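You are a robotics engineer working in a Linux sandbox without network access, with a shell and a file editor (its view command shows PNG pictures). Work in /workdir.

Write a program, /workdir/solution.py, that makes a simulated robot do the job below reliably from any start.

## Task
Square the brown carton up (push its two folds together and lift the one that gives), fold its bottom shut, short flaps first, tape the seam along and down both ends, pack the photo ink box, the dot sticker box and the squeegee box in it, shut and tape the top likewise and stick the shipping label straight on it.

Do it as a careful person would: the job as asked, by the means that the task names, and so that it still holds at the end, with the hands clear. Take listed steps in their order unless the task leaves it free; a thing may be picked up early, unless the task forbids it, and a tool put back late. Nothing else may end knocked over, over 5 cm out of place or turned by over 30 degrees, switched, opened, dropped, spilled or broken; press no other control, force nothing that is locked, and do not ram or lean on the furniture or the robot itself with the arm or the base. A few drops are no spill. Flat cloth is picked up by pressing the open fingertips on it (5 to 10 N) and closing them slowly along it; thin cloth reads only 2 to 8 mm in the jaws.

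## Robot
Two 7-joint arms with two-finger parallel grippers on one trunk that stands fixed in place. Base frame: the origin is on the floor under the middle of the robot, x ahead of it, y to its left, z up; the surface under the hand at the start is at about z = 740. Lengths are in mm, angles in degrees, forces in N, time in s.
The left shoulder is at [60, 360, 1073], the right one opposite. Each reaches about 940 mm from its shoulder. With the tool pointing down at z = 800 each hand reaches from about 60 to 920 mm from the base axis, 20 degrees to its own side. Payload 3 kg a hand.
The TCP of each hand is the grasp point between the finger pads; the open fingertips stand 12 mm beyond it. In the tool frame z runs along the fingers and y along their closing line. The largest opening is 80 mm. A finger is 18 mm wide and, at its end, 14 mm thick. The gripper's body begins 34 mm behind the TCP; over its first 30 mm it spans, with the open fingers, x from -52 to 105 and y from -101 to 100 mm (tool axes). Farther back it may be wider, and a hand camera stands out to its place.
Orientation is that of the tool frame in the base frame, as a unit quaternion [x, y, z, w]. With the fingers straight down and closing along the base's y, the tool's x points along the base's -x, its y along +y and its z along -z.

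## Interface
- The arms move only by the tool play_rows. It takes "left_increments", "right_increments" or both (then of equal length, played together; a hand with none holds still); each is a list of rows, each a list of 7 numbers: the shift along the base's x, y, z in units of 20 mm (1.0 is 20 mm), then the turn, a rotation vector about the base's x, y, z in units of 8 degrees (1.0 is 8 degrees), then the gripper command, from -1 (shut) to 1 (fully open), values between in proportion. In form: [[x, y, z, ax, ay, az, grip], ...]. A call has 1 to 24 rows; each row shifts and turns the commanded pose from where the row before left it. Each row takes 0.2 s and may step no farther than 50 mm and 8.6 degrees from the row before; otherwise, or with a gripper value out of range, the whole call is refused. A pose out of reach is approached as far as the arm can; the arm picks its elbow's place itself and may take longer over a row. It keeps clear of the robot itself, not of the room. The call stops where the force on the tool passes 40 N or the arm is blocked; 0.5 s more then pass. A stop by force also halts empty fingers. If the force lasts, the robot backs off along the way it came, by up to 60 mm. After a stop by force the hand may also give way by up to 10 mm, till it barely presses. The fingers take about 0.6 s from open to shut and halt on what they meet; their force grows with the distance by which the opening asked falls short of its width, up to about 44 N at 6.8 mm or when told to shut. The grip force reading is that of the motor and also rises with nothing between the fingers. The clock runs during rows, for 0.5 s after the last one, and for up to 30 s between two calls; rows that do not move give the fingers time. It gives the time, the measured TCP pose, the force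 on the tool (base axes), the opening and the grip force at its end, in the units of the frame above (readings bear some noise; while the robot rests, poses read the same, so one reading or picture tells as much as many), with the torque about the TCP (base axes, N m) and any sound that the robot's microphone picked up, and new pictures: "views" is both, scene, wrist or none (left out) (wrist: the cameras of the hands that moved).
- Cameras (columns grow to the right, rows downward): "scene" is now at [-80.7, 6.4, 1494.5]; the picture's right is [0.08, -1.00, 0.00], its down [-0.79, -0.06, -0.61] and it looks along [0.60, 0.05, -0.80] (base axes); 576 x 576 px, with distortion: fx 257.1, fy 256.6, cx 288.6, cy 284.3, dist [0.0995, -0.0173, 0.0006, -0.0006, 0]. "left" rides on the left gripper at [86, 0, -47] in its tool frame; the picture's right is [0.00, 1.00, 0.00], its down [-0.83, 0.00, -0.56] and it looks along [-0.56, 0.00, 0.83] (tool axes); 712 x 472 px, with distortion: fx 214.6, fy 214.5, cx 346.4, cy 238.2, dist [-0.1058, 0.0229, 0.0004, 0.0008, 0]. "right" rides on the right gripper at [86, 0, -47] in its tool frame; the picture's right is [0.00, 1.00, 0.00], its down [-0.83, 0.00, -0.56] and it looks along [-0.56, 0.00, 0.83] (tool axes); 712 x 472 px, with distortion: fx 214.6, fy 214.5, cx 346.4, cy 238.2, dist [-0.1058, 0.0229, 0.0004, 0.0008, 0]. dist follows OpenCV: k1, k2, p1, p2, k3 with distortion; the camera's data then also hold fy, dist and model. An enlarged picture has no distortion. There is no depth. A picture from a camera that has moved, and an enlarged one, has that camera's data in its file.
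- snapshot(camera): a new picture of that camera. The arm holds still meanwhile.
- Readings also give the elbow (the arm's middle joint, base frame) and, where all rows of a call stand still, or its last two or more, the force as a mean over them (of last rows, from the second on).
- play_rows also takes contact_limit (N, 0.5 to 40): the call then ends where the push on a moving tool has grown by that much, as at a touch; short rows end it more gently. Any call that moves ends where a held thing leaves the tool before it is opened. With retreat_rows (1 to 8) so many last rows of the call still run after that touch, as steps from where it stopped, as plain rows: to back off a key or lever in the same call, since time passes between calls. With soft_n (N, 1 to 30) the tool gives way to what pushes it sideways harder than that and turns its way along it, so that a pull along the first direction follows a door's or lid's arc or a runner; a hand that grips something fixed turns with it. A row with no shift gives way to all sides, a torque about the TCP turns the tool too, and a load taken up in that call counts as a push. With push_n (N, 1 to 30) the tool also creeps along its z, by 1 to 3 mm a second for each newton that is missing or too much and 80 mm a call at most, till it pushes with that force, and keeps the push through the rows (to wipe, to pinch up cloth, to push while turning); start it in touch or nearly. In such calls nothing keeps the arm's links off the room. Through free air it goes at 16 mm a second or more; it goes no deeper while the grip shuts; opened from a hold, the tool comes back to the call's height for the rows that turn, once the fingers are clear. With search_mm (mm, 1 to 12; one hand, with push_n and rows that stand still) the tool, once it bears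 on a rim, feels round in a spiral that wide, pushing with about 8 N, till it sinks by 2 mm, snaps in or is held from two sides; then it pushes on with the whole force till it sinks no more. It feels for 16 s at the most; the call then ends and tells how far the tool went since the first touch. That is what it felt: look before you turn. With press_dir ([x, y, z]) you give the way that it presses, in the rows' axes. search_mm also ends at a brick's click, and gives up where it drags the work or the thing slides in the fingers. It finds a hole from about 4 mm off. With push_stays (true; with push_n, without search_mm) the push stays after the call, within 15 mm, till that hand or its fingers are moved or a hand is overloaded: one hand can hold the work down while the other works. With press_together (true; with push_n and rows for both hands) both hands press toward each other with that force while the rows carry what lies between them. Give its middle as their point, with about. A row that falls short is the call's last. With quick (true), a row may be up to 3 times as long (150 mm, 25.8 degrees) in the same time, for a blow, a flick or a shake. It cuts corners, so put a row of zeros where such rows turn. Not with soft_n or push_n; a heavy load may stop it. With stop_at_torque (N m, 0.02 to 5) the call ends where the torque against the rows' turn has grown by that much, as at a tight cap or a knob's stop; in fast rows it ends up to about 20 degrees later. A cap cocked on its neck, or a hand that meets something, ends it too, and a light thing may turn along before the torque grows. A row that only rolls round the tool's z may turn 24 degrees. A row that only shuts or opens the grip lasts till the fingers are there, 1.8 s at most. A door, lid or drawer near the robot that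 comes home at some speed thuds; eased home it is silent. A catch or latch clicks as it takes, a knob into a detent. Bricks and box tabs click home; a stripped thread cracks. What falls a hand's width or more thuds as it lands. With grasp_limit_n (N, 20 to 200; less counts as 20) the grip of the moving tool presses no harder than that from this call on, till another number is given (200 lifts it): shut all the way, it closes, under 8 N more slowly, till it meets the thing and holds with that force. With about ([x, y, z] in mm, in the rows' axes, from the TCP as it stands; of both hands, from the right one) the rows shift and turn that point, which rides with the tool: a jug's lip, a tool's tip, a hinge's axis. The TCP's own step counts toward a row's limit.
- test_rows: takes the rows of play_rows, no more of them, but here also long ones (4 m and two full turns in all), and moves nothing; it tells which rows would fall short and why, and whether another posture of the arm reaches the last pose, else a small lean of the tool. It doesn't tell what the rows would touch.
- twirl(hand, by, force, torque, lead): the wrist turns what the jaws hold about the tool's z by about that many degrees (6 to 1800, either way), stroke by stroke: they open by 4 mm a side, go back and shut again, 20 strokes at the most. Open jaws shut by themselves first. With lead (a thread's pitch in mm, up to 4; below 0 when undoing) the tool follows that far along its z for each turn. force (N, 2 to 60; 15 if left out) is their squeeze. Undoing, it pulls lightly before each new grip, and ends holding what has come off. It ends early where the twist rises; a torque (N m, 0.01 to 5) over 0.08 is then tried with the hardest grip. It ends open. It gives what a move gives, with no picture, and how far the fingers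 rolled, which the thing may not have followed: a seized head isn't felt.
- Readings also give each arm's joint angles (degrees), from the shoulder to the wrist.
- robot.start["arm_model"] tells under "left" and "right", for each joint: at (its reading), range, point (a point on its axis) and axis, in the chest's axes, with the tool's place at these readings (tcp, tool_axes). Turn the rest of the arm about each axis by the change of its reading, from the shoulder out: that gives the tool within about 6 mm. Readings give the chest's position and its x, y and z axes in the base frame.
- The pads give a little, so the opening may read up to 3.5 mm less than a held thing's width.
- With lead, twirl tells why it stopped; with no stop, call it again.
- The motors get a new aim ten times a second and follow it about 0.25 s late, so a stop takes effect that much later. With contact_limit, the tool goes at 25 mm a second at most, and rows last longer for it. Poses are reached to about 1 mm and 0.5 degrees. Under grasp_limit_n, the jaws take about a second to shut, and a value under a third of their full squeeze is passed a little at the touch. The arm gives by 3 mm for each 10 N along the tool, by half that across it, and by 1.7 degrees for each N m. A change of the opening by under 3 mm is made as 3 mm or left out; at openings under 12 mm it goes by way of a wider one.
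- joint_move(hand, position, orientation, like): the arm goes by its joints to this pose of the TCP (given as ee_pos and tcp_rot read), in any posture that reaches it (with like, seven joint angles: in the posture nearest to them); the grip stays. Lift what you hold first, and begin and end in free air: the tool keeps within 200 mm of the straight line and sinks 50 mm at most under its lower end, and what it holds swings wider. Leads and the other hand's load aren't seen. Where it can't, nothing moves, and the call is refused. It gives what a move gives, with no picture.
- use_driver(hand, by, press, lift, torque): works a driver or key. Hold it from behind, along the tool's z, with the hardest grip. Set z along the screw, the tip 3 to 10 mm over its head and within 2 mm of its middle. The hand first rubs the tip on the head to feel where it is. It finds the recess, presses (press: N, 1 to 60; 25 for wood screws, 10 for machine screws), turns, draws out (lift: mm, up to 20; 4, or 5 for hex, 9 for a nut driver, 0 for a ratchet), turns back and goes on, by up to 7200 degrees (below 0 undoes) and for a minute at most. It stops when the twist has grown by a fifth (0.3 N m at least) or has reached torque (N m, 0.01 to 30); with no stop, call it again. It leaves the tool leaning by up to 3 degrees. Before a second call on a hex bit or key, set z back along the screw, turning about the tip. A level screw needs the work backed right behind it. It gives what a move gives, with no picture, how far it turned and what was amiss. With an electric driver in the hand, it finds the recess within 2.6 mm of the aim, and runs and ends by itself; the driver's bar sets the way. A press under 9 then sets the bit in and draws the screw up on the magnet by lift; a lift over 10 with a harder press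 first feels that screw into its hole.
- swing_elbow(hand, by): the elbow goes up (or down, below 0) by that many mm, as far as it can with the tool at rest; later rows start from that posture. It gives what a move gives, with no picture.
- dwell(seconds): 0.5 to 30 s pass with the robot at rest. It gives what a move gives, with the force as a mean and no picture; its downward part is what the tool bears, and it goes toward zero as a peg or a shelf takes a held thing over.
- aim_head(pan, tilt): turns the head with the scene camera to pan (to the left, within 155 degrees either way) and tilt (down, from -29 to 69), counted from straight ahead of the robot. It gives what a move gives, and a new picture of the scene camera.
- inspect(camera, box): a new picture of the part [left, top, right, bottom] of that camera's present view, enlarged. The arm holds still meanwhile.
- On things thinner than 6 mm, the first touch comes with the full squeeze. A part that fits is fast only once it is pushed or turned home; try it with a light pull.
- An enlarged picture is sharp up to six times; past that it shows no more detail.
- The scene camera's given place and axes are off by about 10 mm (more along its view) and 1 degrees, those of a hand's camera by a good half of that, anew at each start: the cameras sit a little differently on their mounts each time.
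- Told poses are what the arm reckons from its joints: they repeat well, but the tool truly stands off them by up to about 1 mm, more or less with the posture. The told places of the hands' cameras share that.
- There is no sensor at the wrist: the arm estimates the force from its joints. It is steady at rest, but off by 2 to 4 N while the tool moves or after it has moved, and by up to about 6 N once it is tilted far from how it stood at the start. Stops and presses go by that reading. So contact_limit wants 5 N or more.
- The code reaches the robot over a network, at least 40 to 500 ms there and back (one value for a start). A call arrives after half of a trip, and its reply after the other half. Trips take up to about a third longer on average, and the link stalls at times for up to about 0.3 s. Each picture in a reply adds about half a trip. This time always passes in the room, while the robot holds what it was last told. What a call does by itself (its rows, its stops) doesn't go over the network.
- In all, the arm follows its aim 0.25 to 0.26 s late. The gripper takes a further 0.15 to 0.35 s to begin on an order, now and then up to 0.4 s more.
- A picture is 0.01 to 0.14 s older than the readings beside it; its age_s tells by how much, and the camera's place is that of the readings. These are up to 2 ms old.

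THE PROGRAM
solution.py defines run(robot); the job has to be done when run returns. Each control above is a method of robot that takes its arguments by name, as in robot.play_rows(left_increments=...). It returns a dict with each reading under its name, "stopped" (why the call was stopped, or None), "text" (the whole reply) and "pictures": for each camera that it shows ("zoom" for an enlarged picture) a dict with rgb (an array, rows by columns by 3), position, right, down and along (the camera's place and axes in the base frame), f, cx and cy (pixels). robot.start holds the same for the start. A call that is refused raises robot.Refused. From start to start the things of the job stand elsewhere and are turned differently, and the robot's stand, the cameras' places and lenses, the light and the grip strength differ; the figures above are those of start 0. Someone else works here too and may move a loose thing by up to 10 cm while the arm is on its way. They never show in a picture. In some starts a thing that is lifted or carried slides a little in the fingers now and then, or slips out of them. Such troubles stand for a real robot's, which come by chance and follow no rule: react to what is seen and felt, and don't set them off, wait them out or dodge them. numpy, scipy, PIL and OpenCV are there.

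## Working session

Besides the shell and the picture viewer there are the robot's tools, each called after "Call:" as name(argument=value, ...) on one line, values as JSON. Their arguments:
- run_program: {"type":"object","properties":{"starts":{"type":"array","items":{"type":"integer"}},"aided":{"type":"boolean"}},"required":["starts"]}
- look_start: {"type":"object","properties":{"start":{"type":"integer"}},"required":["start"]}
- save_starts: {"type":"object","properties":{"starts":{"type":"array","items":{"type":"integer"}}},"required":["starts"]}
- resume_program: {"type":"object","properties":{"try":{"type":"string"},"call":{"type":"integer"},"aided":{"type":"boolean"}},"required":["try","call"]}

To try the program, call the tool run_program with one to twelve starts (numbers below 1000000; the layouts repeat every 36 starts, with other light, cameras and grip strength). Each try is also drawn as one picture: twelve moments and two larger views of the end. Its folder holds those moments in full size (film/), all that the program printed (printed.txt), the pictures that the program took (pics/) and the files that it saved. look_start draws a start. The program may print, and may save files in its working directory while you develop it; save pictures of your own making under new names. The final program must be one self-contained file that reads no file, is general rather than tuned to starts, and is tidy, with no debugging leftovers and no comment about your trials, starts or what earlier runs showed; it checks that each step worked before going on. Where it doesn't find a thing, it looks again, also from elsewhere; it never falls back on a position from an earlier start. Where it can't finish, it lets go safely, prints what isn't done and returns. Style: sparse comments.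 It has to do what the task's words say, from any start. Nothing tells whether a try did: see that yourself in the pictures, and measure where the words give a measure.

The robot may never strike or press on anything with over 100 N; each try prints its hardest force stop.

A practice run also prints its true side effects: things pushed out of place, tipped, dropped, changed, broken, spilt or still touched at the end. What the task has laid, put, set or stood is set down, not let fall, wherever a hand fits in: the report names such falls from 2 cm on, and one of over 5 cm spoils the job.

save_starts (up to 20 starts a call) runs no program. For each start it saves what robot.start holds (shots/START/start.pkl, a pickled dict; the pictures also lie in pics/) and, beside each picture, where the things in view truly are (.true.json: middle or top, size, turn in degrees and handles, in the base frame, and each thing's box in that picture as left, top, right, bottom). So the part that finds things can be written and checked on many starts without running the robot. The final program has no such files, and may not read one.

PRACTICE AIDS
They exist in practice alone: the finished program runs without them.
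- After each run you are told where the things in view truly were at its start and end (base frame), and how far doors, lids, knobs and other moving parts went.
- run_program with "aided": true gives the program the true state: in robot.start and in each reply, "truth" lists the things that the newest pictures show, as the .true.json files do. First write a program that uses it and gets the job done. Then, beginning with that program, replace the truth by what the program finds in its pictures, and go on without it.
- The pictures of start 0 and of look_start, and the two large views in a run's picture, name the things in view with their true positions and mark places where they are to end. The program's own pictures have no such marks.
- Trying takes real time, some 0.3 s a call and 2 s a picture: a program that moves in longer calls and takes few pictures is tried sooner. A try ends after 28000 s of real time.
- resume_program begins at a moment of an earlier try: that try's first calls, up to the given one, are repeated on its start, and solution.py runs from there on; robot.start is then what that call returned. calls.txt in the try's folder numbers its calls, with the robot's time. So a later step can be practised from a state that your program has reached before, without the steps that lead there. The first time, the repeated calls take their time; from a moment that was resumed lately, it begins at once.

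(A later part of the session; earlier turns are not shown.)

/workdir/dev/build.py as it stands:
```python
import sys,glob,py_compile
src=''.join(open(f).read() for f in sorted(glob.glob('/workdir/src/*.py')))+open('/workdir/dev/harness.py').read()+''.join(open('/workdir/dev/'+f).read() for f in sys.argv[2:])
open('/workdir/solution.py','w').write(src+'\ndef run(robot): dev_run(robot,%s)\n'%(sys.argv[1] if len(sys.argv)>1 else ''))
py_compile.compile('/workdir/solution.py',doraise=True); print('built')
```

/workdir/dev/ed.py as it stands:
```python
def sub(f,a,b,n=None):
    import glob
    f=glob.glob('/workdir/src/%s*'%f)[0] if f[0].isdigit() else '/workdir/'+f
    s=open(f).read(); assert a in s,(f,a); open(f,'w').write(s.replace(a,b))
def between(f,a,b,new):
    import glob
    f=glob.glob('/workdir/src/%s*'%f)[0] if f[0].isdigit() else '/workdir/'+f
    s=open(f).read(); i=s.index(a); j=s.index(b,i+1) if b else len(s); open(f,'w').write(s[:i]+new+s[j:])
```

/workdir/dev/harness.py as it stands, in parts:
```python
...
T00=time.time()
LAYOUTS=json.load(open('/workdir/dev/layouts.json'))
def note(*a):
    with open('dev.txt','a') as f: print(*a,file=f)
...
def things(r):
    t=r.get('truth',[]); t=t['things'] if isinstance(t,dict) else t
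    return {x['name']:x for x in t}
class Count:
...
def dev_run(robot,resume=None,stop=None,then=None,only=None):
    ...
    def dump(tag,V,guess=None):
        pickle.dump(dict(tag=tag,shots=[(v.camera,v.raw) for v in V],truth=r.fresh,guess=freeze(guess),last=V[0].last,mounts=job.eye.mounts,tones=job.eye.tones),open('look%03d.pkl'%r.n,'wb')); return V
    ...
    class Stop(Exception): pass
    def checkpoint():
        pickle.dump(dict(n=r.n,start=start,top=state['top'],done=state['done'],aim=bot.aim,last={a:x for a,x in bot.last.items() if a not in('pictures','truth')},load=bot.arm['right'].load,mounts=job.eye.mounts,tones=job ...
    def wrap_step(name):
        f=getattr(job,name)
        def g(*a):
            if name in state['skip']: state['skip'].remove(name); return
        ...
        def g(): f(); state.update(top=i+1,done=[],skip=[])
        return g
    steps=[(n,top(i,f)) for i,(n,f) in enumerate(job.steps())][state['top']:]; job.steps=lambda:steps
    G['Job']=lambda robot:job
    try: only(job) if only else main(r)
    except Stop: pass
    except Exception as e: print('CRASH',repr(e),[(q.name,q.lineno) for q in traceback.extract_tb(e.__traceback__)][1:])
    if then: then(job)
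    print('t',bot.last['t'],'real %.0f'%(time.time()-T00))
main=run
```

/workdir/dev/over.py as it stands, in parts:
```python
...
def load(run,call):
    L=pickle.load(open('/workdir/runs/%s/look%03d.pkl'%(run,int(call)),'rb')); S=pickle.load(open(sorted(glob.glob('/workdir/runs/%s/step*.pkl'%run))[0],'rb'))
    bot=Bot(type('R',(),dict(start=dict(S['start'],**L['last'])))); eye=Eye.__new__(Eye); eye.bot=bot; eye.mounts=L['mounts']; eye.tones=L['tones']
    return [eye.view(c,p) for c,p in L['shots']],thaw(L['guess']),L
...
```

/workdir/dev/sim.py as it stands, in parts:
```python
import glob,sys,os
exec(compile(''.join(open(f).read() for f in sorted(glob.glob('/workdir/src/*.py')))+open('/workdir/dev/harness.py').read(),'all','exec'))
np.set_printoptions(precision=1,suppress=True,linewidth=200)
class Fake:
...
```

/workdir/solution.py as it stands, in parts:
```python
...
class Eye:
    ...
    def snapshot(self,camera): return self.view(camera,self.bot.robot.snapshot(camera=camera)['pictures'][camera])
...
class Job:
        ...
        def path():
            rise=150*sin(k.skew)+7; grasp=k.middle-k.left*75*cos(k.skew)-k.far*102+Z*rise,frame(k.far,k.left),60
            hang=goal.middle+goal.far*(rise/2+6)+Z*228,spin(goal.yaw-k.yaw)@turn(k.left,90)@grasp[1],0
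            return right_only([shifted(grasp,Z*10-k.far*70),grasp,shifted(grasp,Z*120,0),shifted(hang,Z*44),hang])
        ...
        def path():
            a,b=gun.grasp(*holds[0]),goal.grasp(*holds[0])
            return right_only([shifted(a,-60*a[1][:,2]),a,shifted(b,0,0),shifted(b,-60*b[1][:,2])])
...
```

```bash
cd /workdir; export OMP_NUM_THREADS=1 OPENBLAS_NUM_THREADS=1; cat > /tmp/e.py <<'E'
import sys; sys.path.insert(0,'/workdir/dev')
from ed import *
sub('dev/harness.py',"FINE|{'bot','eye','steps'}","FINE|{'bot','eye','steps','views'}")
sub('dev/harness.py',"    def checkpoint():\n","    def checkpoint():\n        try: checkpoint0()\n        except Exception as e: note('NO CHECKPOINT',repr(e))\n    def checkpoint0():\n")
sub('dev/harness.py',"    print('t',bot.last['t']","""    try:
        x=robot.snapshot(camera='scene'); T=things(x); json.dump(T,open('end.json','w'))
        robot.aim_head(pan=150,tilt=-29)
    except Exception as e: note('END',repr(e))
    print('t',bot.last['t']""")
sub('dev/harness.py',"LAYOUTS=json.load(open('/workdir/dev/layouts.json'))\n","")
sub('dev/sim.py',"np.set_printoptions(","LAYOUTS=json.load(open('/workdir/dev/layouts.json'))\nnp.set_printoptions(")
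E
python3 /tmp/e.py; grep -n LAYOUTS dev/*.py | grep -v "^dev/sim.py" | head -5; python3 dev/build.py; grep -c open\( solution.py; cat runs/073_start123/dev.txt | cut -c1-200 | grep -v "^[0-9]* play" | head -20
```

```text
dev/see.py:32:    lay=LAYOUTS[int(run.split('start')[1])%36]; corner=vec(*lay['corner']); U,W=heading(-45),heading(45)
dev/x_open.py:1:TruthEye.survey=lambda s,job:fill(job,min(LAYOUTS,key=lambda l:norm(vec(*l['feeder'][:2],*l['squeegee'][:2])-(things(s.bot.robot.start)['label feeder']['centre'][:2]+things(s.bot.robot.start)['squeegee box']['centre'][:2]))))
built
5
   plan 20 None l:g22 r:g22
   plan 20 None l:g22 r:g25
   plan 20 None l:g21 r:g25
   plan 20 None l:g22 r:g22
   plan 20 None l:g23 r:g22
== survey call 18 real 69 lyi [548.3, -108.2] yaw-39.1 sk2 [0, 0, 0, 0]
   survey carton err[-1.0, 0.1] -0.1 sk0 fl[0, 0, 0, 0] tilt0; tape g err[1.3, -1.0] -0.2 tilt0; photo  err[1.2, -0.1] -0.0 tilt0; dot st err[0.1, 1.1] 0.2 tilt0; squeeg err[0.2, 0.0] 0.0 tilt0; label
   plan 20 None l:g20 r:g23
   look 22 lyi [548.2, -107.8] yaw-39.0 sk2 [0, 0, 0, 0] moved [0, 0] 0 | 380/0 sure err[-1.4, 0.4] 0.0 sk0 fl[0, 0, 0, 0] tilt0
   look 26 lyi [548.4, -107.7] yaw-39.0 sk2 [0, 0, 0, 0] moved [0, 0] 0 | 265/0 sure err[-1.3, 0.7] 0.0 sk0 fl[0, 0, 0, 0] tilt0
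   look 32 lyi [554.1, -184.8] yaw-56.7 sk2 [0, 0, 0, 0] moved [1, 2] 0 | 200/0 sure err[-0.9, 0.7] 0.3 sk0 fl[0, 0, 0, 0] tilt0
```

Call:
run_program(starts=[111,112,113,114,115,118,119,120,121,123], aided=true)

```text
start 111: the program ran to its end; ended at 960 s after 567 calls; force stops 1, the hardest at 47 N; side effects: none; picture: runs/074_start111/film.png
truly, at the start (base frame, mm): brown carton middle [618.0, -17.0, 742.0], turned -68.0 degrees; photo ink box middle [508.0, 138.0, 761.0], turned -166.0 degrees; brown carton inside top [577.0, -34.0, 818.0], turned -68.0 degrees; dot sticker box middle [474.0, 251.0, 759.0], turned -147.0 degrees; squeegee box middle [850.0, 36.0, 752.0], turned -173.0 degrees; shipping label middle [591.0, 281.0, 815.0], turned -30.0 degrees; label feeder middle [604.0, 304.0, 777.0], turned -30.0 degrees; brown carton back bottom flap middle [593.0, -189.0, 751.0], turned to 0.0 degrees (shut 90.0, open 0.0); brown carton back wall middle [675.0, -156.0, 751.0], turned to 178.0 degrees (shut 90.0, open 0.0); brown carton front bottom flap middle [536.0, -51.0, 742.0], turned to 0.0 degrees (shut 90.0, open 0.0); brown carton left bottom flap middle [528.0, -21.0, 748.0], turned to 0.0 degrees (shut 90.0, open 0.0); brown carton back top flap middle [757.0, -122.0, 751.0], turned to 0.0 degrees (shut 90.0, open 0.0); brown carton left wall middle [607.0, 11.0, 748.0], turned to 2.0 degrees (shut 90.0, open 0.0); brown carton left top flap middle [685.0, 43.0, 748.0], turned to 0.0 degrees (shut 90.0, open 0.0); brown carton front top flap middle [700.0, 17.0, 742.0], turned to 0.0 degrees (shut 90.0, open 0.0)
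truly, at the end (base frame, mm): brown carton middle [594.0, 108.0, 792.0], turned -53.0 degrees; shipping label middle [591.0, 281.0, 815.0], turned -30.0 degrees; brown carton left top flap middle [495.0, 115.0, 839.0], turned to 89.7 degrees (shut 90.0, open 0.0); door lever middle [644.0, 731.0, 1021.0], turned to -0.0 degrees (shut 0.0, open 40.0); label feeder middle [604.0, 304.0, 777.0], turned -30.0 degrees; brown carton left wall middle [471.0, 145.0, 792.0], turned to 87.5 degrees (shut 90.0, open 0.0)
truly, parts that move: brown carton back bottom flap turns from 90 (shut) to 0 (open) degrees: 0 at the start, -1.8 to 90.3 on the way, 90 at the end; brown carton back wall turns from 90 (shut) to 0 (open) degrees: 178 at the start, 46.4 to 178 on the way, 92.5 at the end; brown carton front bottom flap turns from 90 (shut) to 0 (open) degrees: 0 at the start, -2.9 to 90.3 on the way, 90 at the end; brown carton left bottom flap turns from 90 (shut) to 0 (open) degrees: 0 at the start, -2.6 to 121.7 on the way, 89.7 at the end; brown carton back top flap turns from 90 (shut) to 0 (open) degrees: 0 at the start, -117.4 to 90.3 on the way, 89.9 at the end; brown carton left wall turns from 90 (shut) to 0 (open) degrees: 2 at the start, 2 to 133.6 on the way, 87.5 at the end; brown carton left top flap turns from 90 (shut) to 0 (open) degrees: 0 at the start, -122.5 to 126.9 on the way, 89.7 at the end; brown carton front top flap turns from 90 (shut) to 0 (open) degrees: 0 at the start, -119.6 to 90.3 on the way, 90 at the end
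[71 tidy] Trying to square the carton up: the photo ink box is not in the fingers
[451 tape] Trying to shut and tape the top: stopped in row 7 (right hand): the force on the tool passed its limit at 47 N (the readings are from after the stop); the commanded pose is now the measured one
[452 park_gun] [504 take_gun] Trying to shut and tape the top: the tape gun is not where it should be
[524 recover] Trying to shut and tape the top: not in view: tape gun
[543 recover] Trying to shut and tape the top: not in view: tape gun
[561 recover] Trying to shut and tape the top: not in view: tape gun
Not done: shut and tape the top; stick the label on; put the tape gun back
t 956.3 real 1832

start 112: the program ran to its end; ended at 470 s after 273 calls; force stops 0; side effects: none; picture: runs/074_start112/film.png
truly, at the start (base frame, mm): brown carton middle [587.0, -132.0, 742.0], turned -54.0 degrees; photo ink box middle [363.0, -42.0, 761.0], turned -38.0 degrees; brown carton inside top [551.0, -158.0, 819.0], turned -54.0 degrees; dot sticker box middle [506.0, 60.0, 759.0], turned 25.0 degrees; squeegee box middle [764.0, 16.0, 752.0], turned 126.0 degrees; shipping label middle [583.0, 117.0, 815.0], turned -45.0 degrees; label feeder middle [602.0, 135.0, 777.0], turned -45.0 degrees; brown carton back bottom flap middle [603.0, -306.0, 751.0], turned to 0.0 degrees (shut 90.0, open 0.0); brown carton front bottom flap middle [515.0, -184.0, 742.0], turned to -0.0 degrees (shut 90.0, open 0.0); brown carton left bottom flap middle [501.0, -158.0, 748.0], turned to 0.0 degrees (shut 90.0, open 0.0); brown carton back wall middle [675.0, -254.0, 751.0], turned to 178.0 degrees (shut 90.0, open 0.0); brown carton left wall middle [570.0, -108.0,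 748.0], turned to 2.0 degrees (shut 90.0, open 0.0); brown carton left top flap middle [639.0, -58.0, 748.0], turned to 0.0 degrees (shut 90.0, open 0.0); brown carton back top flap middle [747.0, -202.0, 751.0], turned to 0.0 degrees (shut 90.0, open 0.0); brown carton front top flap middle [659.0, -80.0, 742.0], turned to -0.0 degrees (shut 90.0, open 0.0); door lever middle [644.0, 589.0, 1021.0], turned to -0.0 degrees (shut 0.0, open 40.0)
truly, at the end (base frame, mm): brown carton middle [536.0, -197.0, 866.0], turned -63.0 degrees; photo ink box middle [363.0, -42.0, 761.0], turned -38.0 degrees; dot sticker box middle [506.0, 60.0, 759.0], turned 25.0 degrees; shipping label middle [583.0, 117.0, 815.0], turned -45.0 degrees; door lever middle [644.0, 589.0, 1021.0], turned to -0.0 degrees (shut 0.0, open 40.0); brown carton right bottom flap middle [638.0, -225.0, 914.0], turned to 88.7 degrees (shut 90.0, open 0.0); brown carton front bottom flap middle [563.0, -183.0, 940.0], turned to 53.0 degrees (shut 90.0, open 0.0); brown carton right wall middle [654.0, -260.0, 866.0], turned to 87.6 degrees (shut 90.0, open 0.0); brown carton right top flap middle [654.0, -260.0, 782.0], turned to -0.1 degrees (shut 90.0, open 0.0); brown carton back bottom flap middle [648.0, -146.0, 940.0], turned to 53.0 degrees (shut 90.0, open 0.0); brown carton front top flap middle [536.0, -197.0, 778.0], turned to 0.2 degrees (shut 90.0, open 0.0); door middle [440.0, 793.0, 999.0], turned to 0.0 degrees (shut 0.0, open 100.0); red tape gun middle [834.0, -583.0, 789.0], turned 121.0 degrees
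truly, parts that move: brown carton back bottom flap turns from 90 (shut) to 0 (open) degrees: 0 at the start, -1.8 to 90.3 on the way, 53 at the end; brown carton front bottom flap turns from 90 (shut) to 0 (open) degrees: -0 at the start, -2.4 to 90.3 on the way, 53 at the end; brown carton left bottom flap turns from 90 (shut) to 0 (open) degrees: 0 at the start, -3.2 to 124 on the way, 88.7 at the end; brown carton back wall turns from 90 (shut) to 0 (open) degrees: 178 at the start, 46.4 to 178 on the way, 92.4 at the end; brown carton left wall turns from 90 (shut) to 0 (open) degrees: 2 at the start, 2 to 133.6 on the way, 87.6 at the end; brown carton left top flap turns from 90 (shut) to 0 (open) degrees: 0 at the start, 0 to 0 on the way, 0 at the end; brown carton back top flap turns from 90 (shut) to 0 (open) degrees: 0 at the start, -0.1 to 2.8 on the way, 1.9 at the end; brown carton front top flap turns from 90 (shut) to 0 (open) degrees: -0 at the start, -0.7 to 2.4 on the way, 0.2 at the end
[173 tape] Trying to shut and tape the bottom: stopped in row 3 (right hand): the held thing left the tool; the commanded pose is now the measured one
[199 recover] Trying to shut and tape the bottom: not in view: tape gun
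[221 recover] Trying to shut and tape the bottom: not in view: tape gun
[244 recover] Trying to shut and tape the bottom: not in view: tape gun
[266 recover] Trying to shut and tape the bottom: not in view: tape gun
Not done: shut and tape the bottom; turn the carton over; pack the photo ink box; pack the dot sticker box; pack the squeegee box; shut and tape the top; stick the label on; put the tape gun back
t 466.7 real 891

start 113: the program ran to its end; ended at 107 s after 77 calls; force stops 0; side effects: none; picture: runs/074_start113/film.png
truly, at the start (base frame, mm): brown carton middle [563.0, -90.0, 742.0], turned -42.0 degrees; photo ink box middle [356.0, -49.0, 761.0], turned 55.0 degrees; brown carton inside top [533.0, -124.0, 818.0], turned -42.0 degrees; dot sticker box middle [460.0, 61.0, 759.0], turned -20.0 degrees; squeegee box middle [743.0, -20.0, 752.0], turned -47.0 degrees; shipping label middle [567.0, 115.0, 815.0], turned -36.0 degrees; label feeder middle [583.0, 136.0, 777.0], turned -36.0 degrees; brown carton back bottom flap middle [615.0, -257.0, 751.0], turned to 0.0 degrees (shut 90.0, open 0.0); brown carton back wall middle [674.0, -191.0, 751.0], turned to 178.0 degrees (shut 90.0, open 0.0); brown carton left top flap middle [598.0, -7.0, 748.0], turned to 0.0 degrees (shut 90.0, open 0.0); brown carton front bottom flap middle [504.0, -156.0, 742.0], turned to 0.0 degrees (shut 90.0, open 0.0); brown carton left bottom flap middle [484.0, -133.0, 748.0], turned to 0.0 degrees (shut 90.0, open 0.0); brown carton left wall middle [541.0, -70.0, 748.0], turned to 2.0 degrees (shut 90.0, open 0.0); brown carton front top flap middle [623.0, -25.0, 742.0], turned to 0.0 degrees (shut 90.0, open 0.0); brown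 carton back top flap middle [734.0, -125.0, 751.0], turned to 0.0 degrees (shut 90.0, open 0.0); door lever middle [609.0, 554.0, 1021.0], turned to -0.0 degrees (shut 0.0, open 40.0)
truly, at the end (base frame, mm): brown carton middle [543.0, -243.0, 742.0], turned -51.0 degrees; photo ink box middle [356.0, -49.0, 761.0], turned 55.0 degrees; brown carton inside top [508.0, -271.0, 818.0], turned -51.0 degrees; dot sticker box middle [460.0, 61.0, 759.0], turned -20.0 degrees; squeegee box middle [740.0, 10.0, 752.0], turned -35.0 degrees; shipping label middle [567.0, 115.0, 815.0], turned -36.0 degrees; door lever middle [609.0, 554.0, 1021.0], turned to -0.0 degrees (shut 0.0, open 40.0); brown carton back bottom flap middle [569.0, -416.0, 751.0], turned to 0.0 degrees (shut 90.0, open 0.0); brown carton back wall middle [638.0, -359.0, 751.0], turned to 178.0 degrees (shut 90.0, open 0.0); brown carton front bottom flap middle [474.0, -299.0, 742.0], turned to 0.1 degrees (shut 90.0, open 0.0); brown carton left bottom flap middle [458.0, -274.0, 748.0], turned to 0.0 degrees (shut 90.0, open 0.0); door middle [404.0, 758.0, 999.0], turned to 0.0 degrees (shut 0.0, open 100.0); brown carton left wall middle [524.0, -220.0, 748.0], turned to 2.0 degrees (shut 90.0, open 0.0); brown carton back top flap middle [707.0, -303.0, 751.0], turned to 0.0 degrees (shut 90.0, open 0.0)
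truly, parts that move: brown carton back bottom flap turns from 90 (shut) to 0 (open) degrees: 0 at the start, 0 to 0 on the way, 0 at the end; brown carton back wall turns from 90 (shut) to 0 (open) degrees: 178 at the start, 178 to 178 on the way, 178 at the end; brown carton left top flap turns from 90 (shut) to 0 (open) degrees: 0 at the start, 0 to 0 on the way, 0 at the end; brown carton front bottom flap turns from 90 (shut) to 0 (open) degrees: 0 at the start, 0 to 0.1 on the way, 0.1 at the end; brown carton left bottom flap turns from 90 (shut) to 0 (open) degrees: 0 at the start, 0 to 0 on the way, 0 at the end; brown carton left wall turns from 90 (shut) to 0 (open) degrees: 2 at the start, 2 to 2 on the way, 2 at the end; brown carton front top flap turns from 90 (shut) to 0 (open) degrees: 0 at the start, 0 to 0 on the way, 0 at the end; brown carton back top flap turns from 90 (shut) to 0 (open) degrees: 0 at the start, 0 to 0 on the way, 0 at the end
[47 tidy] Trying to square the carton up: the squeegee box is not in the fingers
[55 tidy] Trying to square the carton up: the squeegee box is out of reach
[61 tidy] Trying to square the carton up: the squeegee box is out of reach
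[67 tidy] Trying to square the carton up: the squeegee box is out of reach
[73 tidy] Trying to square the carton up: the squeegee box is out of reach
Not done: square the carton up; shut and tape the bottom; turn the carton over; pack the photo ink box; pack the dot sticker box; pack the squeegee box; shut and tape the top; stick the label on; put the tape gun back
t 104.1 real 222

start 114: the program ran to its end; ended at 746 s after 541 calls; force stops 0; side effects: none; picture: runs/074_start114/film.png
truly, at the start (base frame, mm): brown carton middle [604.0, -95.0, 742.0], turned -44.0 degrees; photo ink box middle [432.0, 16.0, 761.0], turned 93.0 degrees; brown carton inside top [573.0, -127.0, 819.0], turned -44.0 degrees; dot sticker box middle [552.0, 124.0, 759.0], turned 172.0 degrees; squeegee box middle [866.0, 18.0, 752.0], turned -105.0 degrees; shipping label middle [649.0, 204.0, 815.0], turned -60.0 degrees; brown carton front bottom flap middle [542.0, -159.0, 742.0], turned to -0.0 degrees (shut 90.0, open 0.0); brown carton back bottom flap middle [650.0, -263.0, 751.0], turned to 0.0 degrees (shut 90.0, open 0.0); brown carton left bottom flap middle [523.0, -135.0, 748.0], turned to 0.0 degrees (shut 90.0, open 0.0); brown carton back wall middle [712.0, -200.0, 751.0], turned to 178.0 degrees (shut 90.0, open 0.0); brown carton left wall middle [583.0, -74.0, 748.0], turned to 2.0 degrees (shut 90.0, open 0.0); label feeder middle [671.0, 217.0, 777.0], turned -60.0 degrees; brown carton left top flap middle [642.0, -13.0, 748.0], turned to 0.0 degrees (shut 90.0, open 0.0); brown carton front top flap middle [666.0, -31.0, 742.0], turned to -0.0 degrees (shut 90.0, open 0.0); brown carton back top flap middle [774.0, -136.0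, 751.0], turned to 0.0 degrees (shut 90.0, open 0.0)
truly, at the end (base frame, mm): brown carton middle [720.0, -68.0, 792.0], turned -53.0 degrees; shipping label middle [632.0, -141.0, 845.0], turned -143.0 degrees; door lever middle [715.0, 660.0, 1021.0], turned to -0.0 degrees (shut 0.0, open 40.0)
truly, parts that move: brown carton front bottom flap turns from 90 (shut) to 0 (open) degrees: -0 at the start, -3 to 90.3 on the way, 90 at the end; brown carton back bottom flap turns from 90 (shut) to 0 (open) degrees: 0 at the start, -1.8 to 90.3 on the way, 90 at the end; brown carton left bottom flap turns from 90 (shut) to 0 (open) degrees: 0 at the start, -4.4 to 125.6 on the way, 89.7 at the end; brown carton back wall turns from 90 (shut) to 0 (open) degrees: 178 at the start, 46.8 to 178 on the way, 92.6 at the end; brown carton left wall turns from 90 (shut) to 0 (open) degrees: 2 at the start, 2 to 133.2 on the way, 87.4 at the end; brown carton left top flap turns from 90 (shut) to 0 (open) degrees: 0 at the start, -123 to 125.4 on the way, 89.9 at the end; brown carton front top flap turns from 90 (shut) to 0 (open) degrees: -0 at the start, -121.3 to 90.3 on the way, 90.2 at the end; brown carton back top flap turns from 90 (shut) to 0 (open) degrees: 0 at the start, -118.6 to 90.3 on the way, 90.2 at the end
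The carton is packed, taped and labelled.
t 743.0 real 1569

start 115: the program ran to its end; ended at 735 s after 495 calls; force stops 0; side effects: none; picture: runs/074_start115/film.png
truly, at the start (base frame, mm): brown carton middle [483.0, -106.0, 742.0], turned -40.0 degrees; photo ink box middle [365.0, -7.0, 761.0], turned -144.0 degrees; brown carton inside top [454.0, -140.0, 818.0], turned -40.0 degrees; dot sticker box middle [433.0, 83.0, 759.0], turned -111.0 degrees; squeegee box middle [760.0, 4.0, 752.0], turned -94.0 degrees; shipping label middle [543.0, 139.0, 815.0], turned -43.0 degrees; label feeder middle [561.0, 158.0, 777.0], turned -43.0 degrees; brown carton left top flap middle [514.0, -21.0, 748.0], turned to 0.0 degrees (shut 90.0, open 0.0); brown carton back bottom flap middle [541.0, -270.0, 751.0], turned to 0.0 degrees (shut 90.0, open 0.0); brown carton back wall middle [598.0, -202.0, 751.0], turned to 178.0 degrees (shut 90.0, open 0.0); brown carton front top flap middle [540.0, -37.0, 742.0], turned to 0.0 degrees (shut 90.0, open 0.0); brown carton left wall middle [460.0, -86.0, 748.0], turned to 2.0 degrees (shut 90.0, open 0.0); brown carton back top flap middle [655.0, -134.0, 751.0], turned to 0.0 degrees (shut 90.0, open 0.0); brown carton front bottom flap middle [426.0, -174.0, 742.0], turned to 0.0 degrees (shut 90.0, open 0.0); brown carton left bottom flap middle [405.0, -151.0, 748.0], turned to 0.0 degrees (shut 90.0, open 0.0); carton leaflet middle [878.0, 145.0, 873.0], turned -46.0 degrees
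truly, at the end (base frame, mm): brown carton middle [630.0, -108.0, 792.0], turned -64.0 degrees; shipping label middle [534.0, -164.0, 845.0], turned -154.0 degrees; door lever middle [609.0, 625.0, 1021.0], turned to -0.0 degrees (shut 0.0, open 40.0); brown carton right top flap middle [591.0, -207.0, 839.0], turned to 89.9 degrees (shut 90.0, open 0.0); brown carton right wall middle [609.0, -240.0, 792.0], turned to 87.4 degrees (shut 90.0, open 0.0); brown carton back top flap middle [529.0, -164.0, 843.0], turned to 90.2 degrees (shut 90.0, open 0.0); brown carton back wall middle [495.0, -180.0, 792.0], turned to 92.6 degrees (shut 90.0, open 0.0)
truly, parts that move: brown carton left top flap turns from 90 (shut) to 0 (open) degrees: 0 at the start, -122.4 to 127.8 on the way, 89.9 at the end; brown carton back bottom flap turns from 90 (shut) to 0 (open) degrees: 0 at the start, -1.8 to 90.3 on the way, 90 at the end; brown carton back wall turns from 90 (shut) to 0 (open) degrees: 178 at the start, 46.3 to 178 on the way, 92.6 at the end; brown carton front top flap turns from 90 (shut) to 0 (open) degrees: 0 at the start, -123 to 90.3 on the way, 90.2 at the end; brown carton left wall turns from 90 (shut) to 0 (open) degrees: 2 at the start, 2 to 133.7 on the way, 87.4 at the end; brown carton back top flap turns from 90 (shut) to 0 (open) degrees: 0 at the start, -120 to 90.3 on the way, 90.2 at the end; brown carton front bottom flap turns from 90 (shut) to 0 (open) degrees: 0 at the start, -3.5 to 90.3 on the way, 90 at the end; brown carton left bottom flap turns from 90 (shut) to 0 (open) degrees: 0 at the start, -2.8 to 123.6 on the way, 89.7 at the end
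The carton is packed, taped and labelled.
t 731.5 real 1472

start 118: the program ran to its end; ended at 889 s after 534 calls; force stops 0; side effects: none; picture: runs/074_start118/film.png
truly, at the start (base frame, mm): brown carton middle [589.0, -86.0, 742.0], turned -34.0 degrees; photo ink box middle [396.0, 7.0, 761.0], turned -3.0 degrees; brown carton inside top [564.0, -123.0, 818.0], turned -34.0 degrees; dot sticker box middle [491.0, 92.0, 759.0], turned -148.0 degrees; squeegee box middle [697.0, 97.0, 752.0], turned -144.0 degrees; shipping label middle [625.0, 223.0, 815.0], turned -39.0 degrees; label feeder middle [642.0, 243.0, 777.0], turned -39.0 degrees; brown carton left bottom flap middle [517.0, -140.0, 748.0], turned to 0.0 degrees (shut 90.0, open 0.0); brown carton front bottom flap middle [540.0, -160.0, 742.0], turned to 0.0 degrees (shut 90.0, open 0.0); brown carton left top flap middle [611.0, 1.0, 748.0], turned to 0.0 degrees (shut 90.0, open 0.0); brown carton back bottom flap middle [665.0, -243.0, 751.0], turned to 0.0 degrees (shut 90.0, open 0.0); brown carton front top flap middle [638.0, -12.0, 742.0], turned to 0.0 degrees (shut 90.0, open 0.0); brown carton left wall middle [564.0, -69.0, 748.0], turned to 2.0 degrees (shut 90.0, open 0.0); brown carton back wall middle [714.0, -169.0, 751.0], turned to 178.0 degrees (shut 90.0, open 0.0); carton leaflet middle [950.0, 137.0, 873.0], turned -45.0 degrees; brown carton back top flap middle [763.0, -95.0, 751.0], turned to 0.0 degrees (shut 90.0, open 0.0)
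truly, at the end (base frame, mm): brown carton middle [665.0, -69.0, 792.0], turned -60.0 degrees; shipping label middle [571.0, -130.0, 845.0], turned -150.0 degrees; door lever middle [644.0, 660.0, 1021.0], turned to -0.0 degrees (shut 0.0, open 40.0); brown carton right top flap middle [633.0, -170.0, 839.0], turned to 89.9 degrees (shut 90.0, open 0.0); brown carton right wall middle [654.0, -203.0, 792.0], turned to 87.4 degrees (shut 90.0, open 0.0)
truly, parts that move: brown carton left bottom flap turns from 90 (shut) to 0 (open) degrees: 0 at the start, -2.6 to 122.5 on the way, 89.7 at the end; brown carton front bottom flap turns from 90 (shut) to 0 (open) degrees: 0 at the start, -3.2 to 90.3 on the way, 90 at the end; brown carton left top flap turns from 90 (shut) to 0 (open) degrees: 0 at the start, -122.4 to 126.4 on the way, 89.9 at the end; brown carton back bottom flap turns from 90 (shut) to 0 (open) degrees: 0 at the start, -1.8 to 90.3 on the way, 90 at the end; brown carton front top flap turns from 90 (shut) to 0 (open) degrees: 0 at the start, -119.1 to 90.3 on the way, 90.2 at the end; brown carton left wall turns from 90 (shut) to 0 (open) degrees: 2 at the start, 2 to 133.5 on the way, 87.4 at the end; brown carton back wall turns from 90 (shut) to 0 (open) degrees: 178 at the start, 46.5 to 178 on the way, 92.6 at the end; brown carton back top flap turns from 90 (shut) to 0 (open) degrees: 0 at the start, -118 to 90.3 on the way, 90.2 at the end
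[326 pack] Trying to pack the squeegee box: something is in the way of the fingers
The carton is packed, taped and labelled.
t 885.6 real 1691

start 119: the program ran to its end; ended at 814 s after 567 calls; force stops 0; side effects: none; picture: runs/074_start119/film.png
truly, at the start (base frame, mm): brown carton middle [556.0, -262.0, 742.0], turned -35.0 degrees; photo ink box middle [376.0, -172.0, 761.0], turned 101.0 degrees; brown carton inside top [531.0, -298.0, 818.0], turned -35.0 degrees; dot sticker box middle [457.0, -87.0, 759.0], turned 86.0 degrees; squeegee box middle [833.0, -196.0, 752.0], turned 113.0 degrees; shipping label middle [545.0, 13.0, 815.0], turned -54.0 degrees; label feeder middle [566.0, 28.0, 777.0], turned -54.0 degrees; brown carton front bottom flap middle [505.0, -334.0, 742.0], turned to 0.0 degrees (shut 90.0, open 0.0); brown carton left bottom flap middle [483.0, -314.0, 748.0], turned to 0.0 degrees (shut 90.0, open 0.0); brown carton back bottom flap middle [627.0, -421.0, 751.0], turned to 0.0 degrees (shut 90.0, open 0.0); brown carton left wall middle [532.0, -245.0, 748.0], turned to 2.0 degrees (shut 90.0, open 0.0); brown carton back wall middle [679.0, -349.0, 751.0], turned to 178.0 degrees (shut 90.0, open 0.0); carton leaflet middle [910.0, 35.0, 873.0], turned -42.0 degrees; light switch rocker middle [908.0, 200.0, 1193.0], turned to 7.0 degrees (shut -7.0, open 7.0); brown carton left top flap middle [581.0, -175.0, 748.0], turned to 0.0 degrees (shut 90.0, open 0.0); brown carton front top flap middle [608.0, -189.0, 742.0], turned to 0.0 degrees (shut 90.0, open 0.0)
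truly, at the end (base frame, mm): brown carton middle [640.0, -206.0, 792.0], turned -69.0 degrees; shipping label middle [536.0, -252.0, 845.0], turned -158.0 degrees; door lever middle [644.0, 519.0, 1021.0], turned to -0.0 degrees (shut 0.0, open 40.0); brown carton right top flap middle [592.0, -301.0, 839.0], turned to 89.9 degrees (shut 90.0, open 0.0); brown carton back top flap middle [534.0, -253.0, 843.0], turned to 90.2 degrees (shut 90.0, open 0.0); brown carton right wall middle [607.0, -336.0, 792.0], turned to 87.4 degrees (shut 90.0, open 0.0); brown carton back wall middle [499.0, -266.0, 792.0], turned to 92.6 degrees (shut 90.0, open 0.0); door middle [440.0, 723.0, 999.0], turned to 0.0 degrees (shut 0.0, open 100.0); brown carton front top flap middle [604.0, -219.0, 843.0], turned to 90.2 degrees (shut 90.0, open 0.0); brown carton left top flap middle [546.0, -171.0, 839.0], turned to 89.9 degrees (shut 90.0, open 0.0)
truly, parts that move: brown carton front bottom flap turns from 90 (shut) to 0 (open) degrees: 0 at the start, -2 to 90.3 on the way, 90 at the end; brown carton left bottom flap turns from 90 (shut) to 0 (open) degrees: 0 at the start, -2.3 to 121.4 on the way, 89.7 at the end; brown carton back bottom flap turns from 90 (shut) to 0 (open) degrees: 0 at the start, -1.9 to 90.3 on the way, 90 at the end; brown carton left wall turns from 90 (shut) to 0 (open) degrees: 2 at the start, 2 to 134.7 on the way, 87.4 at the end; brown carton back wall turns from 90 (shut) to 0 (open) degrees: 178 at the start, 45.3 to 178 on the way, 92.6 at the end; light switch rocker turns from -7 (shut) to 7 (open) degrees: 7 at the start, 7 to 7 on the way, 7 at the end; brown carton left top flap turns from 90 (shut) to 0 (open) degrees: 0 at the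 start, -120.4 to 124.8 on the way, 89.9 at the end; brown carton front top flap turns from 90 (shut) to 0 (open) degrees: 0 at the start, -123.2 to 90.3 on the way, 90.2 at the end
[85 square] Trying to square the carton up: the carton is not square
[212 park_gun] Trying to shut and tape the bottom: stopped in row 5 (right hand): the held thing left the tool; the commanded pose is now the measured one
The carton is packed, taped and labelled.
t 810.9 real 1683

start 120: the program ran to its end; ended at 809 s after 565 calls; force stops 0; side effects: none; picture: runs/074_start120/film.png
truly, at the start (base frame, mm): brown carton middle [642.0, -204.0, 742.0], turned -61.0 degrees; photo ink box middle [452.0, -116.0, 761.0], turned 68.0 degrees; brown carton inside top [603.0, -225.0, 819.0], turned -61.0 degrees; dot sticker box middle [507.0, -3.0, 759.0], turned -69.0 degrees; squeegee box middle [777.0, -19.0, 752.0], turned -43.0 degrees; shipping label middle [610.0, 59.0, 815.0], turned -53.0 degrees; label feeder middle [631.0, 74.0, 777.0], turned -53.0 degrees; brown carton back bottom flap middle [636.0, -378.0, 751.0], turned to 0.0 degrees (shut 90.0, open 0.0); brown carton front bottom flap middle [564.0, -246.0, 742.0], turned to -0.0 degrees (shut 90.0, open 0.0); brown carton left bottom flap middle [553.0, -218.0, 748.0], turned to 0.0 degrees (shut 90.0, open 0.0); brown carton back wall middle [714.0, -335.0, 751.0], turned to 178.0 degrees (shut 90.0, open 0.0); brown carton left wall middle [628.0, -177.0, 748.0], turned to 2.0 degrees (shut 90.0, open 0.0); carton leaflet middle [965.0, 49.0, 873.0], turned -47.0 degrees; brown carton left top flap middle [703.0, -137.0, 748.0], turned to 0.0 degrees (shut 90.0, open 0.0); light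 switch rocker middle [943.0, 236.0, 1193.0], turned to 7.0 degrees (shut -7.0, open 7.0); brown carton front top flap middle [720.0, -161.0, 742.0], turned to -0.0 degrees (shut 90.0, open 0.0)
truly, at the end (base frame, mm): brown carton middle [681.0, -155.0, 792.0], turned -65.0 degrees; shipping label middle [582.0, -209.0, 845.0], turned -155.0 degrees; door lever middle [679.0, 554.0, 1021.0], turned to -0.0 degrees (shut 0.0, open 40.0); brown carton right top flap middle [641.0, -253.0, 839.0], turned to 89.9 degrees (shut 90.0, open 0.0); brown carton back top flap middle [579.0, -210.0, 843.0], turned to 90.2 degrees (shut 90.0, open 0.0); brown carton right wall middle [659.0, -287.0, 792.0], turned to 87.4 degrees (shut 90.0, open 0.0); brown carton back wall middle [545.0, -226.0, 792.0], turned to 92.6 degrees (shut 90.0, open 0.0); door middle [475.0, 758.0, 999.0], turned to 0.0 degrees (shut 0.0, open 100.0); brown carton front top flap middle [646.0, -171.0, 843.0], turned to 90.2 degrees (shut 90.0, open 0.0)
truly, parts that move: brown carton back bottom flap turns from 90 (shut) to 0 (open) degrees: 0 at the start, -1.8 to 90.3 on the way, 90 at the end; brown carton front bottom flap turns from 90 (shut) to 0 (open) degrees: -0 at the start, -3.9 to 90.3 on the way, 90 at the end; brown carton left bottom flap turns from 90 (shut) to 0 (open) degrees: 0 at the start, -4.4 to 124.5 on the way, 89.7 at the end; brown carton back wall turns from 90 (shut) to 0 (open) degrees: 178 at the start, 47 to 178 on the way, 92.6 at the end; brown carton left wall turns from 90 (shut) to 0 (open) degrees: 2 at the start, 2 to 133 on the way, 87.4 at the end; brown carton left top flap turns from 90 (shut) to 0 (open) degrees: 0 at the start, -122 to 128.1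 on the way, 89.9 at the end; light switch rocker turns from -7 (shut) to 7 (open) degrees: 7 at the start, 7 to 7 on the way, 7 at the end; brown carton front top flap turns from 90 (shut) to 0 (open) degrees: -0 at the start, -119.9 to 90.3 on the way, 90.2 at the end
The carton is packed, taped and labelled.
t 805.7 real 1626

start 121: the program ran to its end; ended at 809 s after 514 calls; force stops 0; side effects: none; picture: runs/074_start121/film.png
truly, at the start (base frame, mm): brown carton middle [574.0, -197.0, 742.0], turned -32.0 degrees; photo ink box middle [353.0, -72.0, 761.0], turned -25.0 degrees; brown carton inside top [550.0, -235.0, 818.0], turned -32.0 degrees; dot sticker box middle [478.0, 19.0, 759.0], turned 85.0 degrees; squeegee box middle [673.0, -3.0, 752.0], turned -132.0 degrees; shipping label middle [556.0, 93.0, 815.0], turned -32.0 degrees; label feeder middle [570.0, 115.0, 777.0], turned -32.0 degrees; brown carton left bottom flap middle [503.0, -253.0, 748.0], turned to 0.0 degrees (shut 90.0, open 0.0); brown carton front bottom flap middle [527.0, -272.0, 742.0], turned to 0.0 degrees (shut 90.0, open 0.0); brown carton left top flap middle [593.0, -109.0, 748.0], turned to 0.0 degrees (shut 90.0, open 0.0); brown carton left wall middle [548.0, -181.0, 748.0], turned to 2.0 degrees (shut 90.0, open 0.0); brown carton front top flap middle [621.0, -121.0, 742.0], turned to 0.0 degrees (shut 90.0, open 0.0); brown carton back bottom flap middle [654.0, -351.0, 751.0], turned to 0.0 degrees (shut 90.0, open 0.0); brown carton back wall middle [701.0, -276.0, 751.0], turned to 178.0 degrees (shut 90.0, open 0.0); light switch rocker middle [872.0, 236.0, 1193.0], turned to 7.0 degrees (shut -7.0, open 7.0)
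truly, at the end (base frame, mm): brown carton middle [636.0, -181.0, 792.0], turned -68.0 degrees; shipping label middle [536.0, -230.0, 845.0], turned -158.0 degrees; door lever middle [609.0, 554.0, 1021.0], turned to -0.0 degrees (shut 0.0, open 40.0); brown carton right top flap middle [590.0, -277.0, 839.0], turned to 89.9 degrees (shut 90.0, open 0.0); brown carton right wall middle [606.0, -311.0, 792.0], turned to 87.4 degrees (shut 90.0, open 0.0); brown carton back top flap middle [531.0, -230.0, 843.0], turned to 90.2 degrees (shut 90.0, open 0.0); brown carton back wall middle [496.0, -244.0, 792.0], turned to 92.6 degrees (shut 90.0, open 0.0); door middle [404.0, 758.0, 999.0], turned to 0.0 degrees (shut 0.0, open 100.0); brown carton front top flap middle [600.0, -195.0, 843.0], turned to 90.2 degrees (shut 90.0, open 0.0); brown carton left top flap middle [542.0, -148.0, 839.0], turned to 89.9 degrees (shut 90.0, open 0.0)
truly, parts that move: brown carton left bottom flap turns from 90 (shut) to 0 (open) degrees: 0 at the start, -4.1 to 123.4 on the way, 89.7 at the end; brown carton front bottom flap turns from 90 (shut) to 0 (open) degrees: 0 at the start, -3 to 90.3 on the way, 90 at the end; brown carton left top flap turns from 90 (shut) to 0 (open) degrees: 0 at the start, -121.4 to 125.6 on the way, 89.9 at the end; brown carton left wall turns from 90 (shut) to 0 (open) degrees: 2 at the start, 2 to 132.6 on the way, 87.4 at the end; brown carton front top flap turns from 90 (shut) to 0 (open) degrees: 0 at the start, -122.1 to 90.3 on the way, 90.2 at the end; brown carton back bottom flap turns from 90 (shut) to 0 (open) degrees: 0 at the start, -1.8 to 90.3 on the way, 90 at the end; brown carton back wall turns from 90 (shut) to 0 (open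) degrees: 178 at the start, 47.4 to 178 on the way, 92.6 at the end; light switch rocker turns from -7 (shut) to 7 (open) degrees: 7 at the start, 7 to 7 on the way, 7 at the end
The carton is packed, taped and labelled.
t 805.3 real 1581

start 123: the program ran to its end; ended at 847 s after 476 calls; force stops 0; side effects: none; picture: runs/074_start123/film.png
truly, at the start (base frame, mm): brown carton middle [549.0, -109.0, 742.0], turned -39.0 degrees; photo ink box middle [365.0, -23.0, 761.0], turned 148.0 degrees; brown carton inside top [520.0, -143.0, 818.0], turned -39.0 degrees; dot sticker box middle [438.0, 81.0, 759.0], turned -99.0 degrees; squeegee box middle [769.0, -6.0, 752.0], turned 4.0 degrees; shipping label middle [585.0, 189.0, 815.0], turned -45.0 degrees; label feeder middle [603.0, 207.0, 777.0], turned -45.0 degrees; brown carton left bottom flap middle [472.0, -155.0, 748.0], turned to 0.0 degrees (shut 90.0, open 0.0); brown carton front bottom flap middle [492.0, -177.0, 742.0], turned to 0.0 degrees (shut 90.0, open 0.0); brown carton back bottom flap middle [609.0, -272.0, 751.0], turned to 0.0 degrees (shut 90.0, open 0.0); brown carton left wall middle [525.0, -90.0, 748.0], turned to 2.0 degrees (shut 90.0, open 0.0); light switch rocker middle [872.0, 307.0, 1193.0], turned to 7.0 degrees (shut -7.0, open 7.0); brown carton back wall middle [665.0, -203.0, 751.0], turned to 178.0 degrees (shut 90.0, open 0.0); brown carton left top flap middle [579.0, -24.0, 748.0], turned to 0.0 degrees (shut 90.0, open 0.0); brown carton front top flap middle [605.0, -40.0, 742.0], turned to 0.0 degrees (shut 90.0, open 0.0); carton leaflet middle [932.0, 87.0, 873.0], turned -46.0 degrees
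truly, at the end (base frame, mm): brown carton middle [634.0, -105.0, 792.0], turned -63.0 degrees; shipping label middle [539.0, -164.0, 845.0], turned -152.0 degrees; door lever middle [609.0, 625.0, 1021.0], turned to -0.0 degrees (shut 0.0, open 40.0); brown carton right top flap middle [597.0, -205.0, 839.0], turned to 89.9 degrees (shut 90.0, open 0.0); brown carton right wall middle [616.0, -238.0, 792.0], turned to 87.4 degrees (shut 90.0, open 0.0); brown carton back top flap middle [534.0, -164.0, 843.0], turned to 90.2 degrees (shut 90.0, open 0.0); brown carton back wall middle [500.0, -181.0, 792.0], turned to 92.6 degrees (shut 90.0, open 0.0)
truly, parts that move: brown carton left bottom flap turns from 90 (shut) to 0 (open) degrees: 0 at the start, -3 to 121.5 on the way, 89.7 at the end; brown carton front bottom flap turns from 90 (shut) to 0 (open) degrees: 0 at the start, -3.6 to 90.3 on the way, 90 at the end; brown carton back bottom flap turns from 90 (shut) to 0 (open) degrees: 0 at the start, -1.8 to 90.3 on the way, 90 at the end; brown carton left wall turns from 90 (shut) to 0 (open) degrees: 2 at the start, 2 to 133.6 on the way, 87.4 at the end; light switch rocker turns from -7 (shut) to 7 (open) degrees: 7 at the start, 7 to 7 on the way, 7 at the end; brown carton back wall turns from 90 (shut) to 0 (open) degrees: 178 at the start, 46.4 to 178 on the way, 92.6 at the end; brown carton left top flap turns from 90 (shut) to 0 (open) degrees: 0 at the start, -123.2 to 124.5 on the way, 89.9 at the end; brown carton front top flap turns from 90 (shut) to 0 (open) degrees: 0 at the start, -122.4 to 90.3 on the way, 90.2 at the end
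The carton is packed, taped and labelled.
t 843.0 real 1587
```

```bash
cd /workdir
sed -n '/^4[34][0-9] /,/^456 /p' runs/074_start111/dev.txt | sed 's/ q\[[^]]*\]//g' | cut -c1-220 | awk '$1>=440 && $1<=456 || $1=="grip" || $1=="TROUBLE"' | head -40; grep -h "== square\|== fold_short\|== fold_long" runs/074_start11[45]/dev.txt; grep -h "look.* inv" runs/074_start115/dev.txt | cut -c1-170 | head -12
```

```text
   grip [38.8, 0.0, 0.1] turn -10.5 true handle [2.3, 0.1, -0.9] centre [95.5, 17.7, -2.0]
440 play t726 roll:994 r[654, -123, 1056] e[0.7, 0.3, 1.6] F[2, -4, 2] M[-0.22, -0.16, 0.39] w23.7  
441 play t728 tape:1008 r[655, -124, 1053] e[1.1, -0.5, 1.1] F[2, -6, 1] M[-0.64, -0.25, 0.46] w23.9  
442 play t729 tape:1008 r[654, -124, 1050] e[0.3, -0.6, 1.1] F[2, -6, 0] M[-0.6, -0.28, 0.42] w23.9  
443 play t730 tape:1008 r[656, -125, 1046] e[1.4, -0.8, 0.5] F[3, -5, 0] M[-0.75, -0.35, 0.41] w24.1 rip 
444 play t732 tape:1008 r[655, -126, 1042] e[1.0, -0.9, -0.3] F[3, -5, -2] M[-0.68, -0.39, 0.4] w24.4  
445 play t734 roll:994 r[623, -75, 1043] e[1.7, -0.7, 0.4] F[6, -7, 0] M[-0.9, -0.66, 0.58] w30.7 rip 
446 play t735 tape:1010 l[574, 8, 885] e[-1.0, 0.1, 0.5] F[0, 2, 0] M[-0.03, 0.02, -0.02] w69.9  
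447 play t737 tape:1010 l[634, 29, 880] e[0.0, 0.0, 0.5] F[2, 2, -2] M[-0.34, 0.15, -0.02] w0.0  
448 play t739 tape:1010 l[634, 29, 854] e[-0.2, 0.1, 1.8] F[2, 1, 3] M[0.05, -0.11, 0.12] w0.0  
449 play t743 roll:994 r[534, 61, 1042] e[1.4, -0.4, -0.2] F[2, -3, -2] M[0.14, 0.2, 0.32] w22.1  
450 play t746 tape:1013 r[455, 183, 948] e[0.7, 1.0, -0.4] F[0, -1, -4] M[0.31, 0.19, 0.32] w22.1 snap 
451 play t749 roll:994 r[459, 184, 929] e[4.5, 3.0, 22.7] F[1, -3, 2] M[0.49, 0.66, 0.43] w22.1  stopped in row 7 (right hand): the force on the tool passed its limit at 47 N (the readings are from after the stop); the c
   TROUBLE 451 tape stopped in row 7 (right hand): the force on the tool passed its limit at 47 N (the readings are from after the stop); the commanded pose is now the measured one
452 play t750 let_go:1265 r[460, 183, 948] e[1.0, -1.4, -1.0] F[0, -3, -5] M[0.25, 0.14, 0.46] w22.1  
   TROUBLE 452 park_gun no posture fits the move
453 play t753 let_go:1270 r[460, 184, 930] e[0.7, -0.7, 159.6] F[3, -1, -2] M[0.34, 0.4, 0.17] w22.1  stopped in row 2 (right hand): the force on the tool changed by as much as was asked; the commanded pose now lies on t
454 play t754 let_go:1272 r[460, 184, 930] e[0.1, -0.1, -0.1] F[1, -1, 1] M[0.01, 0.23, 0.21] w52.3  
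455 play t756 let_go:1277 l[654, 62, 908] e[-0.7, -0.1, 0.2] F[2, 2, 0] M[-0.16, -0.09, -0.07] w0.0  
456 play t759 tour:827 l[653, 62, 922] e[-1.0, -0.2, 0.8] F[1, 2, 0] M[-0.06, 0.03, -0.04] w0.0 r[459, 183, 987] e[-0.1, -0.2, -0.1] F[1, -3, 1] M[0.03, 0.05, 0.56] w52.1  
== square call 110 real 325 inv [653.8, -105.4] yaw-56.6 sk88 [-2, -1, 0, 1]
== fold_short call 121 real 351 inv [655.8, -105.0] yaw-56.6 sk88 [65, 65, 1, 0]
== fold_long call 148 real 425 inv [652.6, -101.3] yaw-54.5 sk88 [90, 90, 90, 90]
== fold_short call 367 real 1059 upr [637.5, -195.4] yaw-55.1 sk92 [65, 65, -61, -61]
== fold_long call 407 real 1177 upr [662.0, -121.1] yaw-53.5 sk93 [90, 90, 89, 87]
== square call 88 real 280 inv [564.2, -147.8] yaw-64.1 sk88 [-2, -2, -1, 0]
== fold_short call 99 real 307 inv [565.3, -148.0] yaw-64.1 sk89 [65, 65, 0, 0]
== fold_long call 127 real 380 inv [564.4, -144.5] yaw-61.3 sk87 [90, 90, 89, 90]
== fold_short call 333 real 995 upr [581.8, -225.7] yaw-51.5 sk92 [65, 65, -62, -61]
== fold_long call 373 real 1110 upr [564.6, -146.7] yaw-64.6 sk92 [90, 90, 88, 89]
   look 71 inv [583.1, -188.9] yaw-51.1 sk42 [0, 0, 0, 0] moved [5, -7] 0 | 296/1 sure err[1.7, 0.7] -0.1 sk0 fl[0, 0, 1, 0] tilt90
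   look 75 inv [582.5, -188.7] yaw-51.1 sk42 [-1, 0, 0, 0] moved [-1, 0] 0 | 276/0 sure err[1.2, 0.3] -0.1 sk0 fl[-1, 0, 0, 0] tilt90
   look 88 inv [564.2, -147.8] yaw-64.1 sk88 [-2, -2, -1, 0] moved [0, -1] 0 | 308/0 sure err[0.6, 0.5] -0.1 sk0 fl[0, 0, -1, -1] tilt90
   look 93 inv [564.3, -147.5] yaw-63.9 sk88 [-3, -2, 0, 0] moved [0, 0] 0 | 402/0 sure err[0.4, 0.7] 0.1 sk0 fl[-1, 0, 0, -1] tilt90
   look 99 inv [565.3, -148.0] yaw-64.1 sk89 [65, 65, 0, 0] moved [1, 0] 0 | 317/0 sure err[0.5, 1.2] -0.1 sk0 fl[2, 1, 0, -1] tilt90
   look 107 inv [565.1, -147.7] yaw-64.3 sk89 [65, 65, 0, 0] moved [0, 0] 0 | 297/0 sure err[0.2, 1.1] -0.3 sk0 fl[2, 1, 0, -1] tilt90
   look 115 inv [565.7, -145.3] yaw-64.1 sk88 [90, 90, 89, 0] moved [1, 2] 0 | 252/0 sure err[0.1, 0.7] -0.1 sk0 fl[0, 0, -2, 1] tilt90
   look 120 inv [566.8, -145.4] yaw-63.7 sk88 [90, 90, 89, 90] moved [1, 0] 0 | 227/0 sure err[0.7, 1.7] -0.7 sk0 fl[0, 0, -2, 2] tilt90
   look 127 inv [564.4, -144.5] yaw-61.3 sk87 [90, 90, 89, 90] moved [-2, 1] 2 | 250/0 sure err[0.6, 0.1] -0.3 sk0 fl[0, 0, -1, 0] tilt90
   look 184 inv [566.0, -145.8] yaw-60.5 sk88 [90, 90, 89, 90] moved [2, -1] 1 | 288/0 sure err[-0.1, 0.1] -0.5 sk0 fl[0, 0, -1, 0] tilt90
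   look 190 inv [565.5, -145.7] yaw-60.3 sk88 [90, 90, 88, 90] moved [-1, 0] 0 | 240/0 sure err[-0.5, -0.3] -0.3 sk0 fl[0, 0, -2, 0] tilt90
```

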